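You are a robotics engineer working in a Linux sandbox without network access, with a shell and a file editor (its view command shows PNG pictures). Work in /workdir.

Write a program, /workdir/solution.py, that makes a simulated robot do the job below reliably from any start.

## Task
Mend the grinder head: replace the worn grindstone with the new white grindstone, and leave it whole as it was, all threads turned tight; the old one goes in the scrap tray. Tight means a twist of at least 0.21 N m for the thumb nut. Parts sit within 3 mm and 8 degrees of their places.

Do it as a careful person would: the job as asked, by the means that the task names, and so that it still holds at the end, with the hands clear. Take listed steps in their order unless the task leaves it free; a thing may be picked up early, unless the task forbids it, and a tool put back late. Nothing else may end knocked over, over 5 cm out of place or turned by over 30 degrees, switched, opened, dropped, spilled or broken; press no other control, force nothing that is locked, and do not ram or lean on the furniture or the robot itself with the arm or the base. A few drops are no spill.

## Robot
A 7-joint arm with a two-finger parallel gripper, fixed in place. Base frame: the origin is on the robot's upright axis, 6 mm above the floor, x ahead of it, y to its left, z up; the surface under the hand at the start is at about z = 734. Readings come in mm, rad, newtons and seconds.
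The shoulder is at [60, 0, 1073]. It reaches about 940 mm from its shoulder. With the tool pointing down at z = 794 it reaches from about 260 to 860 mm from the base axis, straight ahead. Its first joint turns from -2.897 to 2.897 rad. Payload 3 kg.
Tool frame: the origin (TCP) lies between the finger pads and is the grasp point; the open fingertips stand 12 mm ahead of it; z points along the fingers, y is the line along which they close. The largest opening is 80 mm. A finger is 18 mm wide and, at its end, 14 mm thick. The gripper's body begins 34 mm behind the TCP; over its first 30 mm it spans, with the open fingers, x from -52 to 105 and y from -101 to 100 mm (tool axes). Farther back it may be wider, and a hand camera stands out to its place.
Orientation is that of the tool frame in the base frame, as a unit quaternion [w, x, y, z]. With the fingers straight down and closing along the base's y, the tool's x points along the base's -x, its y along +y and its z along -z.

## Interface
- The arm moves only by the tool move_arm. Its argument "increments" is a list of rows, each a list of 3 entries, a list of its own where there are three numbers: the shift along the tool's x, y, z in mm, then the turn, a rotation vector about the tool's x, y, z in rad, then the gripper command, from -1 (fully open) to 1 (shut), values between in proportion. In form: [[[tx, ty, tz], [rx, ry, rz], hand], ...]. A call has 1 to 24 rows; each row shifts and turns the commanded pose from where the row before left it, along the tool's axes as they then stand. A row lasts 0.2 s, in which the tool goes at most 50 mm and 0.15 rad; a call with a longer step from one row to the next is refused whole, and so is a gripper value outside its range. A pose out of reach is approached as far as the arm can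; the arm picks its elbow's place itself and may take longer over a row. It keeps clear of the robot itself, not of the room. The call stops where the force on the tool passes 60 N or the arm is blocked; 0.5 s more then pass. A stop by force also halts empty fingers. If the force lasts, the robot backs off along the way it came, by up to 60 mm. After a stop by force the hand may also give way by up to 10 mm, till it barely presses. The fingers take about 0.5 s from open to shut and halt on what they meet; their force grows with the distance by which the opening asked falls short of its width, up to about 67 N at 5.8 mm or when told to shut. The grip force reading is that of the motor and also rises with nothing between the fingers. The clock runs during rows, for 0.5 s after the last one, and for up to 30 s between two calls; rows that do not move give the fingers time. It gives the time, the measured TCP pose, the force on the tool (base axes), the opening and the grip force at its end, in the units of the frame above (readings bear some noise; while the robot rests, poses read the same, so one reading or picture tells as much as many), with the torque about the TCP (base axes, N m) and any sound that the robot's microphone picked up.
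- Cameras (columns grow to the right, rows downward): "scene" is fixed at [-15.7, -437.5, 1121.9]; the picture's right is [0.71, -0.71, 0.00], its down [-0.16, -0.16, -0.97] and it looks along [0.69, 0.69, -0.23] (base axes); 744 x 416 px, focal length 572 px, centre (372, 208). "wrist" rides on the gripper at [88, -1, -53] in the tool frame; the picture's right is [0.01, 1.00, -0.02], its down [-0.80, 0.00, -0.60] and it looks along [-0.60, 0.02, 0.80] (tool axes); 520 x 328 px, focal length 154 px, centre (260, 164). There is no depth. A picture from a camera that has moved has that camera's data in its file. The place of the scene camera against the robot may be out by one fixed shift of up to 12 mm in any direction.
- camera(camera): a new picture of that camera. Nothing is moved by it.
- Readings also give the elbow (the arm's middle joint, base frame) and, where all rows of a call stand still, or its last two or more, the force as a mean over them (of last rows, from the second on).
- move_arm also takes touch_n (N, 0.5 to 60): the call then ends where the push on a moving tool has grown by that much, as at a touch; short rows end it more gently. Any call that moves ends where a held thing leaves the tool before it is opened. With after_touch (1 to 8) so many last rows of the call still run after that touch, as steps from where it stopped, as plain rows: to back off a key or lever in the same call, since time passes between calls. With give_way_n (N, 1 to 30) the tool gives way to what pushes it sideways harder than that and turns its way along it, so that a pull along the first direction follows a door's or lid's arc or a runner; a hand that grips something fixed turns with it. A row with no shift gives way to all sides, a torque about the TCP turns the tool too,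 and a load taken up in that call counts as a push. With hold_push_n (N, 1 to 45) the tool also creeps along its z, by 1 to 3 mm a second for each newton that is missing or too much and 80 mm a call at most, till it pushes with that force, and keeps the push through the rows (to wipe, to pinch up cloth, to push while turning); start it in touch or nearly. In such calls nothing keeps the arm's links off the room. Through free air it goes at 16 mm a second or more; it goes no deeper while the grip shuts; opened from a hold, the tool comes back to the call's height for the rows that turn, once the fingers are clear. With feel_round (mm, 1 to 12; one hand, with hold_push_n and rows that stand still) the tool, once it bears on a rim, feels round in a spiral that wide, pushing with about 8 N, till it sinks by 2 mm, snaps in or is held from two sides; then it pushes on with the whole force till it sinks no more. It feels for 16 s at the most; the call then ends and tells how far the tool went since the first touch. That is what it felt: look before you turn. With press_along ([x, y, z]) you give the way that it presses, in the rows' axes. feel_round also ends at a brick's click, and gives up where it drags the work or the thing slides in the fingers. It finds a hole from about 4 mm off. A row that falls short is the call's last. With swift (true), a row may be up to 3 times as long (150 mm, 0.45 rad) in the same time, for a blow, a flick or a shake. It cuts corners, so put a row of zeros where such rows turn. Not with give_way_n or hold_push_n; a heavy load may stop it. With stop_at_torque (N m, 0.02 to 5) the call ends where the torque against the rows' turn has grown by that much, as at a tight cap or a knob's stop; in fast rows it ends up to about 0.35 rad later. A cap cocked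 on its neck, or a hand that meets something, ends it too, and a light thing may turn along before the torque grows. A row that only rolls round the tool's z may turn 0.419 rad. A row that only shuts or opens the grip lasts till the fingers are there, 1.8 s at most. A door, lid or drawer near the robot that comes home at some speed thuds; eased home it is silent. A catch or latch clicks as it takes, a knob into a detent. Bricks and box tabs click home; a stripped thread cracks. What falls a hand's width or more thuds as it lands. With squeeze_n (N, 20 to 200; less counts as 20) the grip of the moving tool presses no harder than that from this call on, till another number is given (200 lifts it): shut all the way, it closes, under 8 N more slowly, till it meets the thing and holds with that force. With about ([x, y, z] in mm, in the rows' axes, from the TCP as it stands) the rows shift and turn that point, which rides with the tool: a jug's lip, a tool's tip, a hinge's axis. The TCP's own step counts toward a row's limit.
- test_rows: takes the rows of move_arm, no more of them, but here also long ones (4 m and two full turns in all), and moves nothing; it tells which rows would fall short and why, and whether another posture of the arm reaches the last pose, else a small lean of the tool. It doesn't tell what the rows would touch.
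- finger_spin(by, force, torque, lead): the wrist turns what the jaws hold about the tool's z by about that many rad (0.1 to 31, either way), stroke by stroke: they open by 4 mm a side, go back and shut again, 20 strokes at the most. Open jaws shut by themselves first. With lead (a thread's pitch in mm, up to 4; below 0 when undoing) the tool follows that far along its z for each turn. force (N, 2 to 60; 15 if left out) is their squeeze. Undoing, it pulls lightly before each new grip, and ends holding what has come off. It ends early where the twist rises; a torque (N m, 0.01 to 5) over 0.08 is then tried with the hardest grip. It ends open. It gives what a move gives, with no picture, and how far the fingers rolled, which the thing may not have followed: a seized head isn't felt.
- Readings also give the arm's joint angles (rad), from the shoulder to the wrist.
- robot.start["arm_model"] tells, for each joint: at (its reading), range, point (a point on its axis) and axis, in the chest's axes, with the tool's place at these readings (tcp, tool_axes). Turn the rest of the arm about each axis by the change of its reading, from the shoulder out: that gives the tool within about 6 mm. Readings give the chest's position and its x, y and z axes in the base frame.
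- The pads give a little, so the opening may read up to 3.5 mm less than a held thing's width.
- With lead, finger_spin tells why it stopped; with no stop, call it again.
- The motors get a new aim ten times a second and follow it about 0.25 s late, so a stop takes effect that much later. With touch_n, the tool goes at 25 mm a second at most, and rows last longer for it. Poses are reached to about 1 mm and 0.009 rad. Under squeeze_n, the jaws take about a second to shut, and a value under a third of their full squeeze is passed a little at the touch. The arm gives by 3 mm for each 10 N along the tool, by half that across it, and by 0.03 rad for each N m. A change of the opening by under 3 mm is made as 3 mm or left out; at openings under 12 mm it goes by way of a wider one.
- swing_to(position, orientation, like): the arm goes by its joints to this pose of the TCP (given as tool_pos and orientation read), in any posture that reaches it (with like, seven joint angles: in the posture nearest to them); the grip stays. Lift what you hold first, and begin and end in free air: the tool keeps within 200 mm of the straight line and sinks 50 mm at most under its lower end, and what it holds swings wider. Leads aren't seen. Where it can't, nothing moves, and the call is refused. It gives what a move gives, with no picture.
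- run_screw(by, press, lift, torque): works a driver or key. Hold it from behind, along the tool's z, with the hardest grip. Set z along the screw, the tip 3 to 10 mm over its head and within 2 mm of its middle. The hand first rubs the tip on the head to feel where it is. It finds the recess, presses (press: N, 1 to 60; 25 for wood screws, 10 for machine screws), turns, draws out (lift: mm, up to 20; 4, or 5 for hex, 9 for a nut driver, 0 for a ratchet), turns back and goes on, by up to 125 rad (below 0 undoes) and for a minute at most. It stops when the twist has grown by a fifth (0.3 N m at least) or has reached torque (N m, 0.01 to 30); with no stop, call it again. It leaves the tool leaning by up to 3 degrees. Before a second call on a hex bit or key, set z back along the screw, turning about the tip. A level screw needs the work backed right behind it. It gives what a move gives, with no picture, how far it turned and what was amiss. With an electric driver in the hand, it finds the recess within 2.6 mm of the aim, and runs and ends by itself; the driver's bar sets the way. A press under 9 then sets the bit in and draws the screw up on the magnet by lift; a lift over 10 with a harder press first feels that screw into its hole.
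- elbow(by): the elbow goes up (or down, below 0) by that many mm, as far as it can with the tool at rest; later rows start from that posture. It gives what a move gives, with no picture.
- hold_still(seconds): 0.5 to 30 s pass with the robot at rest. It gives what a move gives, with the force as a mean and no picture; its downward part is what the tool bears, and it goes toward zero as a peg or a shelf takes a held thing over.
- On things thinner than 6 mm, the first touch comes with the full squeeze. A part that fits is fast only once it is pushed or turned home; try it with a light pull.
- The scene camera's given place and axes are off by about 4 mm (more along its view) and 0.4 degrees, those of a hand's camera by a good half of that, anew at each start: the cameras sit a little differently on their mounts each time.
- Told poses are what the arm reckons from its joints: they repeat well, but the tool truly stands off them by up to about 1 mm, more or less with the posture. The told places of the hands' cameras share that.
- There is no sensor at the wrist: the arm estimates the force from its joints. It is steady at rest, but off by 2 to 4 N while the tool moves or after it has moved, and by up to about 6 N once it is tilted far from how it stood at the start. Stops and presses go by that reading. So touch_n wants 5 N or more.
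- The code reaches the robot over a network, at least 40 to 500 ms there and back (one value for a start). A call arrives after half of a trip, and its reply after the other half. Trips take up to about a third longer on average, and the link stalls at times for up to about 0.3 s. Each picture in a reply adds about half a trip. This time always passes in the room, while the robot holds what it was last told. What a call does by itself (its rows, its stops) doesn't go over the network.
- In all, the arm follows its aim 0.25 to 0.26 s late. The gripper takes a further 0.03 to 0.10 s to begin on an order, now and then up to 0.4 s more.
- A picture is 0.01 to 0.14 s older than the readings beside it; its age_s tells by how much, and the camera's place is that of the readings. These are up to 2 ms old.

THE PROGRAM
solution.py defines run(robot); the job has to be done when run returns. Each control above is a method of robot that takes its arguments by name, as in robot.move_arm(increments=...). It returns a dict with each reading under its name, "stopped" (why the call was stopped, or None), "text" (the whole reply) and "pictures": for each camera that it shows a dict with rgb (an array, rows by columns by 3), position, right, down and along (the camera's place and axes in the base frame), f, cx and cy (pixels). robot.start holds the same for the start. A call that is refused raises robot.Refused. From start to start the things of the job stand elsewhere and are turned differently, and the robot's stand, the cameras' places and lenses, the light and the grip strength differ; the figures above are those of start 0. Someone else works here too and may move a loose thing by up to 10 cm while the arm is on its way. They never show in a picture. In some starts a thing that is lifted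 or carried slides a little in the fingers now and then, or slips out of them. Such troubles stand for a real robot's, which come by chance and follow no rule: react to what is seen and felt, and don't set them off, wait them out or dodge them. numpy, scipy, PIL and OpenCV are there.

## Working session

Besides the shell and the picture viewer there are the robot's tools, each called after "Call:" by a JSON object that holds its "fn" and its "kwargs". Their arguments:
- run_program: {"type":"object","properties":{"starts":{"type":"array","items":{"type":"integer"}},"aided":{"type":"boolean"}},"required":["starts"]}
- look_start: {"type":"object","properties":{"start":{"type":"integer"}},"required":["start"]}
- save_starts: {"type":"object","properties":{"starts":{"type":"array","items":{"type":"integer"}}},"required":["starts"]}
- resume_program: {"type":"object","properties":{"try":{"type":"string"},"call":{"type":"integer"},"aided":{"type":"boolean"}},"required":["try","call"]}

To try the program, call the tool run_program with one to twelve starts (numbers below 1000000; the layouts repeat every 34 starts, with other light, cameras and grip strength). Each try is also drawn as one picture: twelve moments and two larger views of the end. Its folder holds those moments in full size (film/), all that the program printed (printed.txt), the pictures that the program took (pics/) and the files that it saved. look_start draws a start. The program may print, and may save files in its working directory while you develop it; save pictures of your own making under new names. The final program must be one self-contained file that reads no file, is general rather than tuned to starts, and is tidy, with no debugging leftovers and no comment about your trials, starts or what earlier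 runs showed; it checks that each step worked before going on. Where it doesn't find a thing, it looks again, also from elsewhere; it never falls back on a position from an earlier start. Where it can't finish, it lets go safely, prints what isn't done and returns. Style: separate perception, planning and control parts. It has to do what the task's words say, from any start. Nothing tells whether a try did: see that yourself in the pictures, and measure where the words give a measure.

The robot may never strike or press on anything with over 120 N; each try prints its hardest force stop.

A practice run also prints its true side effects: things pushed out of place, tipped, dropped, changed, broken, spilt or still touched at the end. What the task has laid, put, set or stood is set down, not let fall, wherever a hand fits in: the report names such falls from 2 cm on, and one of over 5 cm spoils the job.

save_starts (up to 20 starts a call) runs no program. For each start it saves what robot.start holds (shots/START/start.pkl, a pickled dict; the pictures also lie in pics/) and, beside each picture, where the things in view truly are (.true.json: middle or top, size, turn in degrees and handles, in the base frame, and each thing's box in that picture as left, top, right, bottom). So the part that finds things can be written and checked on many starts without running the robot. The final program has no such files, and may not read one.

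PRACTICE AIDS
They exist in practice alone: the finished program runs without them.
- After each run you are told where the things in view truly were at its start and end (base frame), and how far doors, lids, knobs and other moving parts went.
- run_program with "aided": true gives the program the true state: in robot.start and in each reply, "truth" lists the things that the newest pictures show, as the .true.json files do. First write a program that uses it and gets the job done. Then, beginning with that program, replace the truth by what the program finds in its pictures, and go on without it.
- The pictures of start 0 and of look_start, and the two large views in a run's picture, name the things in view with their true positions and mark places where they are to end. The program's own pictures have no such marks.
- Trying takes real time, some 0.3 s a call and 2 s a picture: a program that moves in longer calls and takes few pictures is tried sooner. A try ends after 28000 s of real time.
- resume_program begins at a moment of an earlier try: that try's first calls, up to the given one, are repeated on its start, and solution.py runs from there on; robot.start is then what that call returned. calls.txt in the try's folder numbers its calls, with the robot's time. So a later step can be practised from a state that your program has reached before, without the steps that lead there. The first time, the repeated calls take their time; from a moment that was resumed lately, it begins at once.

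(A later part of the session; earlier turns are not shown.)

View /workdir/pics/t.png

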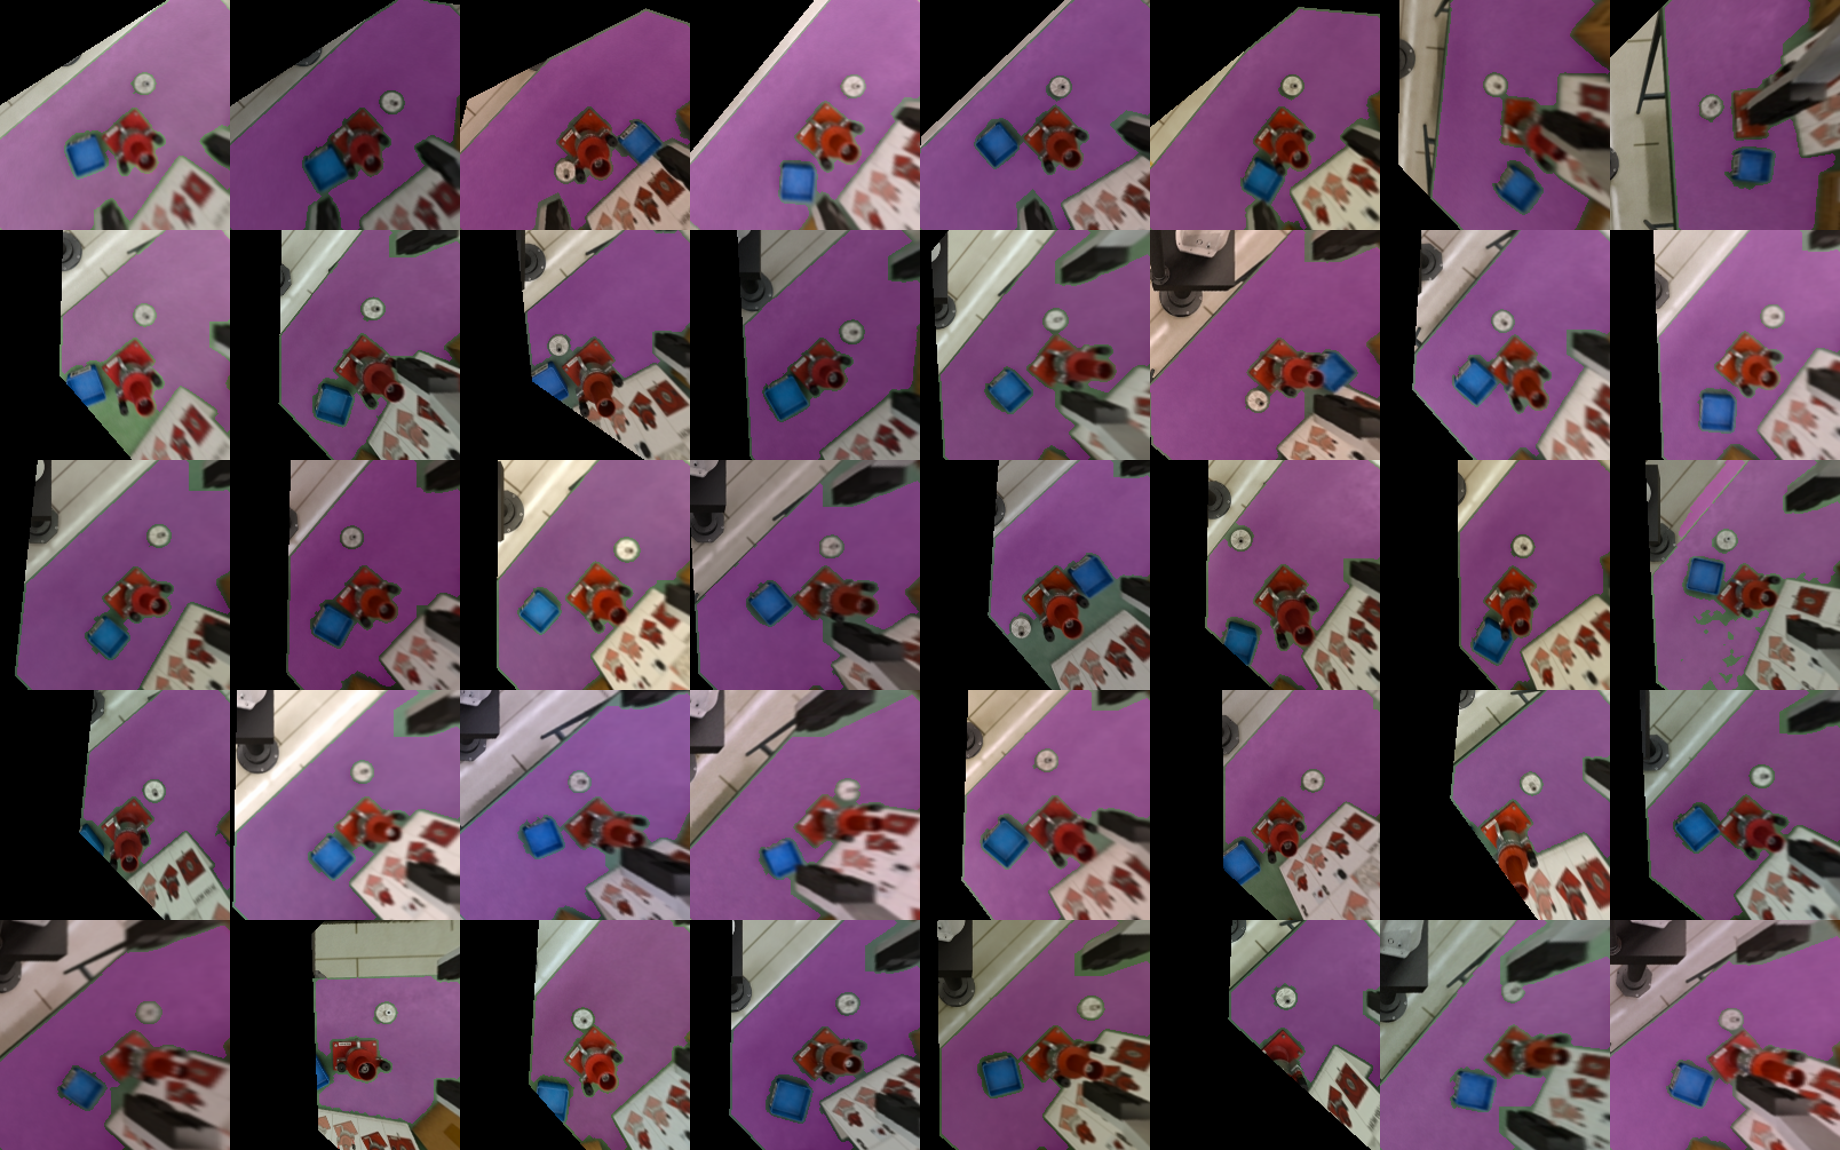

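```bash
cd /workdir && cat dev/e4.py dev/e5.py; sed -n '/^def run/,$p' runs/006_start0/solution.py; cut -c1-210 runs/010_start0/printed.txt | sed -n '1,22p'; echo; cut -c1-200 runs/012_start0/printed.txt | head -40
```

```text
def run(robot):
    a=Arm(robot)
    c=np.array([704.0,169.6,837]); psi=np.radians(6); f=fwd(psi)
    still=lambda h:[[[0,0,0],[0,0,0],h]]
    n=np.array([696.9,239.9,0]); p=[560.3,250.4]
    a.go(at(p,900),psi+np.radians(2),gap=45); a.go(at(p,775)); a.go(at(p,751),step=6); a.grip(0); a.show('grip')
    a.go(at(p,880)); a.go(at(n,880),psi+np.radians(150)); a.go(at(n,858)); a.pic(tag='n0'); a.tr('nut')
    a.go(at(n,835),step=1.5,touch_n=6); a.show('touch'); a.pic(tag='n1'); a.tr('nut')
    a.rows([[[0,0,2],[0,0,0],1]]); a.show('press')
    o=hand_for(38)
    for k in range(18):
        rep=a.rows(a.roll(np.pi,1,0.41 if 0<k<11 else 0.14),stop_at_torque=0.35); a.show(f'turned {k}')
        if rep['stopped']:
            a.tell(rep); break
        if k<3:
            a.rows([[[0,0,-6],[0,0,0],1]]); a.show(' pulled'); a.rows([[[0,0,6],[0,0,0],1]])
        a.rows([[[0,0,0.75],[0,0,0],1]]+still(o)+a.roll(-np.pi,o)+still(1))
        if k%4==0: a.pic(); a.tr('nut')
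    a.pic(); a.tr('nut')
    for k in range(25):
        rep=a.rows(a.roll(0.04,1)+still(1)*2); a.show('more'); 
        if k==0: a.tell(rep)
        if k%5==4: a.pic(); a.tr('nut')
    a.grip(40); a.go(at(n,890))
def run(robot):
    a=Arm(robot); a.show()
    still=lambda h:[[[0,0,0],[0,0,0],h]]
    def ny():
        a.pic(); return [(t['yaw'],t['foot_top_z']) for t in a.newest if 'nut' in t['name'] and t['centre'][2]>800]
    def probe(k,n=3,y=True):
        ms=[a.last['moment']]
        for j in range(n):
            a.note(robot.hold_still(seconds=0.5)); ms.append(a.last['moment'])
        ms=np.array(ms)
        print(k,'psi',round(np.degrees(a.yaw_of(a.R)),1),'lag',round(a.yaw_of(a.R)-a.psi,3),'Mz',ms[:,2],round(ms[:,2].mean(),2),'My',ms[:,1],'gap',a.last['finger_gap'],a.last['grasp_force'],a.last['mean force'],ny() if y else '')
    p=a.cp.copy(); psi=a.psi
    rep=a.note(robot.finger_spin(by=4,force=30,torque=0.35,lead=1.25)); a.tell(rep); a.sync(); print(ny())
    a.go(p+[0,0,6],psi,gap=40); a.grip(0); probe('high grip')
    for k in range(8):
        a.rows(a.roll(0.12,1)); probe(k,y=k%2==1)
    a.grip(40); a.go(p+[0,0,2],psi); a.grip(0,squeeze_n=25); probe('soft')
    for k in range(3):
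        a.rows(a.roll(0.12,1)); probe(k,y=k==2)
    a.grip(40,squeeze_n=200); a.go(p+[0,0,2],psi); a.grip(0); probe('hard')
    for k in range(6):
        a.rows(a.roll(0.5,1,0.1)); probe(k)
    a.grip(40); a.go(a.cp+90*Z); print(ny()); robot.hold_still(seconds=10); print(ny())
def run(robot):
    a=Arm(robot)
    T=a.truth
    c=np.array(T['throat cover']['centre']); yaw=np.radians(T['throat cover']['yaw']); psi=yaw+np.pi/2
    nuts=[(np.array(n['centre']),np.radians(n['yaw'])) for n in T['nuts']]
    spots=[[560,250],[560,310]]
    still=lambda h:[[[0,0,0],[0,0,0],h]]
    for i,(n,ny) in enumerate(nuts):
        p0=psi-0.8+wrap(ny-psi+0.8,np.pi/4)
        a.go(at(n,900),p0,gap=40); a.show(); 
        a.go(at(n,860)); a.show()
        a.go(at(n,n[2]+6),step=8); a.show(); a.pic(tag=f'n{i}b')
        for k in range(20):
            a.grip(0); a.show(' grip')
            a.rows(a.roll(-np.pi,1)); a.show(' turned'); z0=a.p[2]
            a.rows([[[0,0,-4],[0,0,0],1]]); a.show(' pulled')
            if a.p[2]-z0>2.5 and a.last['force'][2]>-5: break
            o=hand_for(38)
            a.rows([[[0,0,3.25],[0,0,0],1]]+still(o)+a.roll(np.pi,o)); a.show(f'back {k}')
            if k%4==0: a.pic(); a.tr('nut')
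        a.pic(tag=f'n{i}d'); a.tr('nut')
        a.go(a.cp+[0,0,30],step=8); a.show(); a.pic(tag=f'n{i}e'); a.tr('nut')
        a.go(at(n,900),psi); a.pic(tag=f'n{i}f')
        a.go(spots[i]+[900]); a.go(spots[i]+[760]); 
        rep=a.go(spots[i]+[740],step=2,touch_n=6); a.tell(rep)
        a.grip(45); a.show(); a.go(spots[i]+[790]); a.pic(tag=f'n{i}g'); a.tr('nut')
        a.go(spots[i]+[900])
    a.pic('scene',tag='end')
    a.go([c[0],c[1],900]);a.pic(tag='end2')
    a.grip(80)
grip t 509.7 p [560.0, 250.3, 751.0] e [-0.2 -0.1  0. ] psi 7.9 F [0.0, 4.5, 1.5] M [-0.44, 0.03, 0.02] gap 28.7 gf 66.9 q3,7 0.377 0.705 
   T thumb nut [696.0, 241.0, 852.0] [30.0, 30.0, 21.0] -69.0 0 [841.0, 863.0]
   T thumb nut [560.0, 310.0, 745.0] [30.0, 30.0, 21.0] -171.0 0 [734.0, 755.0]
touch t 520.8 p [697.5, 239.4, 845.1] e [0. 0. 0.] psi 155.9 F [-0.4, 3.3, 2.6] M [-0.37, 0.12, -0.02] gap 28.7 gf 66.8 q3,7 0.831 -1.93 stopped in row 11: the force on the tool changed by as much 
   T thumb nut [697.0, 240.0, 839.0] [30.0, 30.0, 21.0] -69.0 0 [828.0, 849.0]
   T thumb nut [560.0, 310.0, 745.0] [30.0, 30.0, 21.0] -171.0 0 [734.0, 755.0]
press t 522.6 p [697.5, 239.4, 845.1] e [-0. -0.  2.] psi 155.9 F [0.2, 1.8, 5.9] M [-0.36, 0.17, -0.01] gap 28.7 gf 67.4 q3,7 0.831 -1.929 
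turned 0 t 528.1 p [696.6, 240.1, 844.5] e [-0.9  0.7  1.4] psi -23.9 F [-1.1, 1.4, 2.4] M [-0.05, -0.08, -0.05] gap 28.7 gf 67.1 q3,7 0.3 0.941 
 pulled t 529.2 p [696.6, 240.1, 844.5] e [-0.9  0.7 -4.6] psi -23.9 F [3.7, 3.7, -8.4] M [0.0, -0.19, -0.05] gap 28.7 gf 66.7 q3,7 0.3 0.941 
   T thumb nut [697.0, 240.0, 838.0] [30.0, 30.0, 21.0] 112.0 0 [827.0, 849.0]
   T thumb nut [560.0, 310.0, 745.0] [30.0, 30.0, 21.0] -171.0 0 [734.0, 755.0]
turned 1 t 537.5 p [697.3, 239.6, 842.0] e [-0.2  0.2 -0.4] psi -24.2 F [2.7, 0.5, 1.7] M [-0.23, 0.07, -0.06] gap 29.7 gf 67.5 q3,7 0.312 0.951 
 pulled t 538.7 p [697.3, 239.6, 842.1] e [-0.2  0.2 -6.2] psi -24.2 F [7.4, 2.1, -9.5] M [-0.19, -0.05, -0.09] gap 29.7 gf 67.2 q3,7 0.312 0.949 
turned 2 t 546.2 p [697.5, 239.7, 841.2] e [-0.   0.3 -0.4] psi -24.2 F [3.7, 2.8, -2.5] M [-0.41, 0.17, -0.17] gap 29.7 gf 67.1 q3,7 0.311 0.951 
 pulled t 547.4 p [697.5, 239.7, 841.2] e [ 0.   0.3 -6.4] psi -24.2 F [7.6, 4.9, -11.9] M [-0.41, 0.05, -0.16] gap 29.7 gf 66.3 q3,7 0.311 0.951 
turned 3 t 554.7 p [697.0, 239.9, 840.7] e [-0.5  0.5 -0.2] psi -24.1 F [0.6, 1.3, 2.8] M [-0.22, 0.14, 0.03] gap 29.7 gf 66.9 q3,7 0.312 0.951 
turned 4 t 561.2 p [697.4, 239.7, 839.4] e [-0.1  0.3 -0.7] psi -24.4 F [1.9, 1.7, 0.5] M [-0.35, -0.07, 0.12] gap 29.7 gf 66.8 q3,7 0.295 0.948 
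   T thumb nut [697.0, 240.0, 836.0] [30.0, 30.0, 21.0] 111.0 0 [825.0, 846.0]
   T thumb nut [560.0, 310.0, 745.0] [30.0, 30.0, 21.0] -171.0 0 [734.0, 755.0]
turned 5 t 568.2 p [697.4, 239.5, 839.1] e [-0.1  0.1 -0.3] psi -24.5 F [3.0, 0.6, -0.8] M [0.13, 0.33, -0.13] gap 29.7 gf 66.7 q3,7 0.312 0.956 
turned 6 t 574.6 p [697.1, 239.7, 837.9] e [-0.4  0.3 -0.7] psi -23.9 F [-0.2, 3.3, 0.4] M [-0.27, 0.0, 0.0] gap 29.7 gf 67.4 q3,7 0.321 0.951 
turned 7 t 581.1 p [697.5, 239.4, 837.3] e [-0.  -0.  -0.6] psi -24.2 F [0.9, 2.6, 0.8] M [-0.15, -0.03, 0.01] gap 29.7 gf 67.3 q3,7 0.321 0.96 

 t 624.9 p [697.1, 239.6, 833.0] e [0. 0. 0.] psi 155.8 F [-0.9, 1.5, -0.1] M [-0.19, -0.09, 0.02] gap 29.7 gf 67.0 q3,7 0.836 -1.909 
   >> tool_pos: [697.1, 239.6, 834.8] | force: [-0.8, 0.8, -0.9] | mean force: [-0.41, 0.94, -0.78] | moment: [0.02, -0.03, 0.06] | finger_gap: 45.5 | grasp_force: 0.0 | joint angles: [0.501, 0.71, -0
[(34.0, [820.0, 841.0])]
high grip psi 155.9 lag 0.001 Mz [-0.18  0.03  0.14  0.1 ] 0.02 My [ 0.42 -0.06 -0.1  -0.06] gap 28.3 66.6 [2.29, 3.49, 0.67] [(34.0, [820.0, 841.0])]
0 psi 149.3 lag 0.006 Mz [0.72 0.25 0.37 0.07] 0.35 My [ 0.02  0.59 -0.19  0.62] gap 28.3 67.1 [-1.87, 2.22, 0.5] 
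1 psi 142.6 lag 0.008 Mz [0.67 0.   0.27 0.33] 0.32 My [ 0.14  0.97 -0.13 -0.26] gap 28.0 67.2 [-2.02, 3.07, 0.86] [(26.0, [820.0, 841.0])]
2 psi 135.0 lag -0.004 Mz [ 0.56  0.15 -0.03  0.12] 0.2 My [ 0.53  0.01  0.64 -0.29] gap 28.3 66.7 [2.61, 6.06, 0.23] 
3 psi 128.3 lag -0.0 Mz [0.51 0.3  0.06 0.19] 0.26 My [ 0.3   0.28 -0.32 -0.21] gap 28.3 67.4 [3.12, 5.48, 1.53] [(25.0, [820.0, 841.0])]
4 psi 121.7 lag 0.004 Mz [0.98 0.55 0.35 0.31] 0.55 My [-0.05 -0.44 -0.47  0.78] gap 28.3 67.0 [4.07, 6.73, -1.2] 
5 psi 114.7 lag 0.002 Mz [ 0.71  0.05  0.04 -0.03] 0.19 My [ 0.34  0.62 -0.35  0.91] gap 28.7 67.2 [0.95, 1.19, 1.22] [(23.0, [820.0, 841.0])]
6 psi 107.4 lag -0.005 Mz [ 0.32  0.14 -0.17  0.09] 0.1 My [ 0.21  0.64 -0.74 -0.46] gap 28.3 67.3 [-0.75, 3.15, 1.36] 
7 psi 100.8 lag -0.0 Mz [ 0.59  0.26  0.06 -0.1 ] 0.2 My [-0.21  0.79  0.75  0.21] gap 28.3 67.0 [0.31, 3.14, 0.94] [(23.0, [820.0, 841.0])]
soft psi 155.6 lag -0.002 Mz [0.25 0.27 0.28 0.25] 0.26 My [-0.06 -0.01  0.12 -0.06] gap 29.7 20.1 [3.82, 5.96, 0.31] [(23.0, [820.0, 841.0])]
0 psi 148.9 lag 0.0 Mz [0.19 0.17 0.17 0.18] 0.18 My [ 0.03  0.04 -0.01  0.04] gap 29.0 19.9 [-1.26, 2.23, 3.72] 
1 psi 142.1 lag 0.001 Mz [0.47 0.27 0.1  0.28] 0.28 My [ 0.04 -0.2   0.45 -0.11] gap 29.4 21.9 [1.55, 4.75, 0.83] 
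2 psi 135.1 lag -0.001 Mz [0.4  0.23 0.17 0.12] 0.23 My [-0.01  0.53  0.47  0.52] gap 29.7 23.9 [-0.73, 3.99, 0.85] [(23.0, [820.0, 841.0])]
hard psi 155.5 lag -0.004 Mz [-0.26 -0.35 -0.52  0.26] -0.22 My [ 0.68  0.76  0.72 -0.14] gap 29.7 67.4 [1.37, 2.57, 0.58] [(23.0, [820.0, 841.0])]
0 psi 127.7 lag 0.011 Mz [1.15 0.74 0.33 0.6 ] 0.7 My [ 0.42  0.81  1.25 -1.17] gap 29.0 67.0 [0.12, 5.77, 2.31] [(6.0, [820.0, 841.0])]
1 psi 99.1 lag 0.011 Mz [ 1.47  0.72 -0.08 -0.07] 0.51 My [ 0.63  1.53 -0.97 -1.05] gap 29.4 67.4 [1.88, 9.63, 0.77] [(1.0, [820.0, 841.0])]
2 psi 70.2 lag 0.007 Mz [0.86 0.01 0.72 0.06] 0.41 My [-0.87 -1.16  1.19 -0.91] gap 29.4 66.7 [0.39, 3.23, -0.5] [(-1.0, [820.0, 841.0])]
3 psi 41.4 lag 0.004 Mz [1.03 0.03 0.66 0.56] 0.57 My [ 0.34 -0.99  0.71  0.9 ] gap 29.7 66.9 [-1.81, 0.48, 0.67] [(-2.0, [820.0, 841.0])]
4 psi 12.5 lag 0.0 Mz [ 1.   -0.39 -0.66 -0.31] -0.09 My [ 0.04 -0.45 -0.65 -0.38] gap 29.4 67.2 [1.06, 2.35, -0.78] [(-3.0, [820.0, 841.0])]
5 psi -15.6 lag 0.009 Mz [ 0.63  0.95 -0.06 -0.22] 0.32 My [-0.46 -0.3  -0.55 -0.05] gap 29.0 67.5 [-0.31, 2.56, 0.09] [(-4.0, [820.0, 841.0])]
[(-4.0, [820.0, 841.0])]
[(-4.0, [820.0, 841.0])]
```

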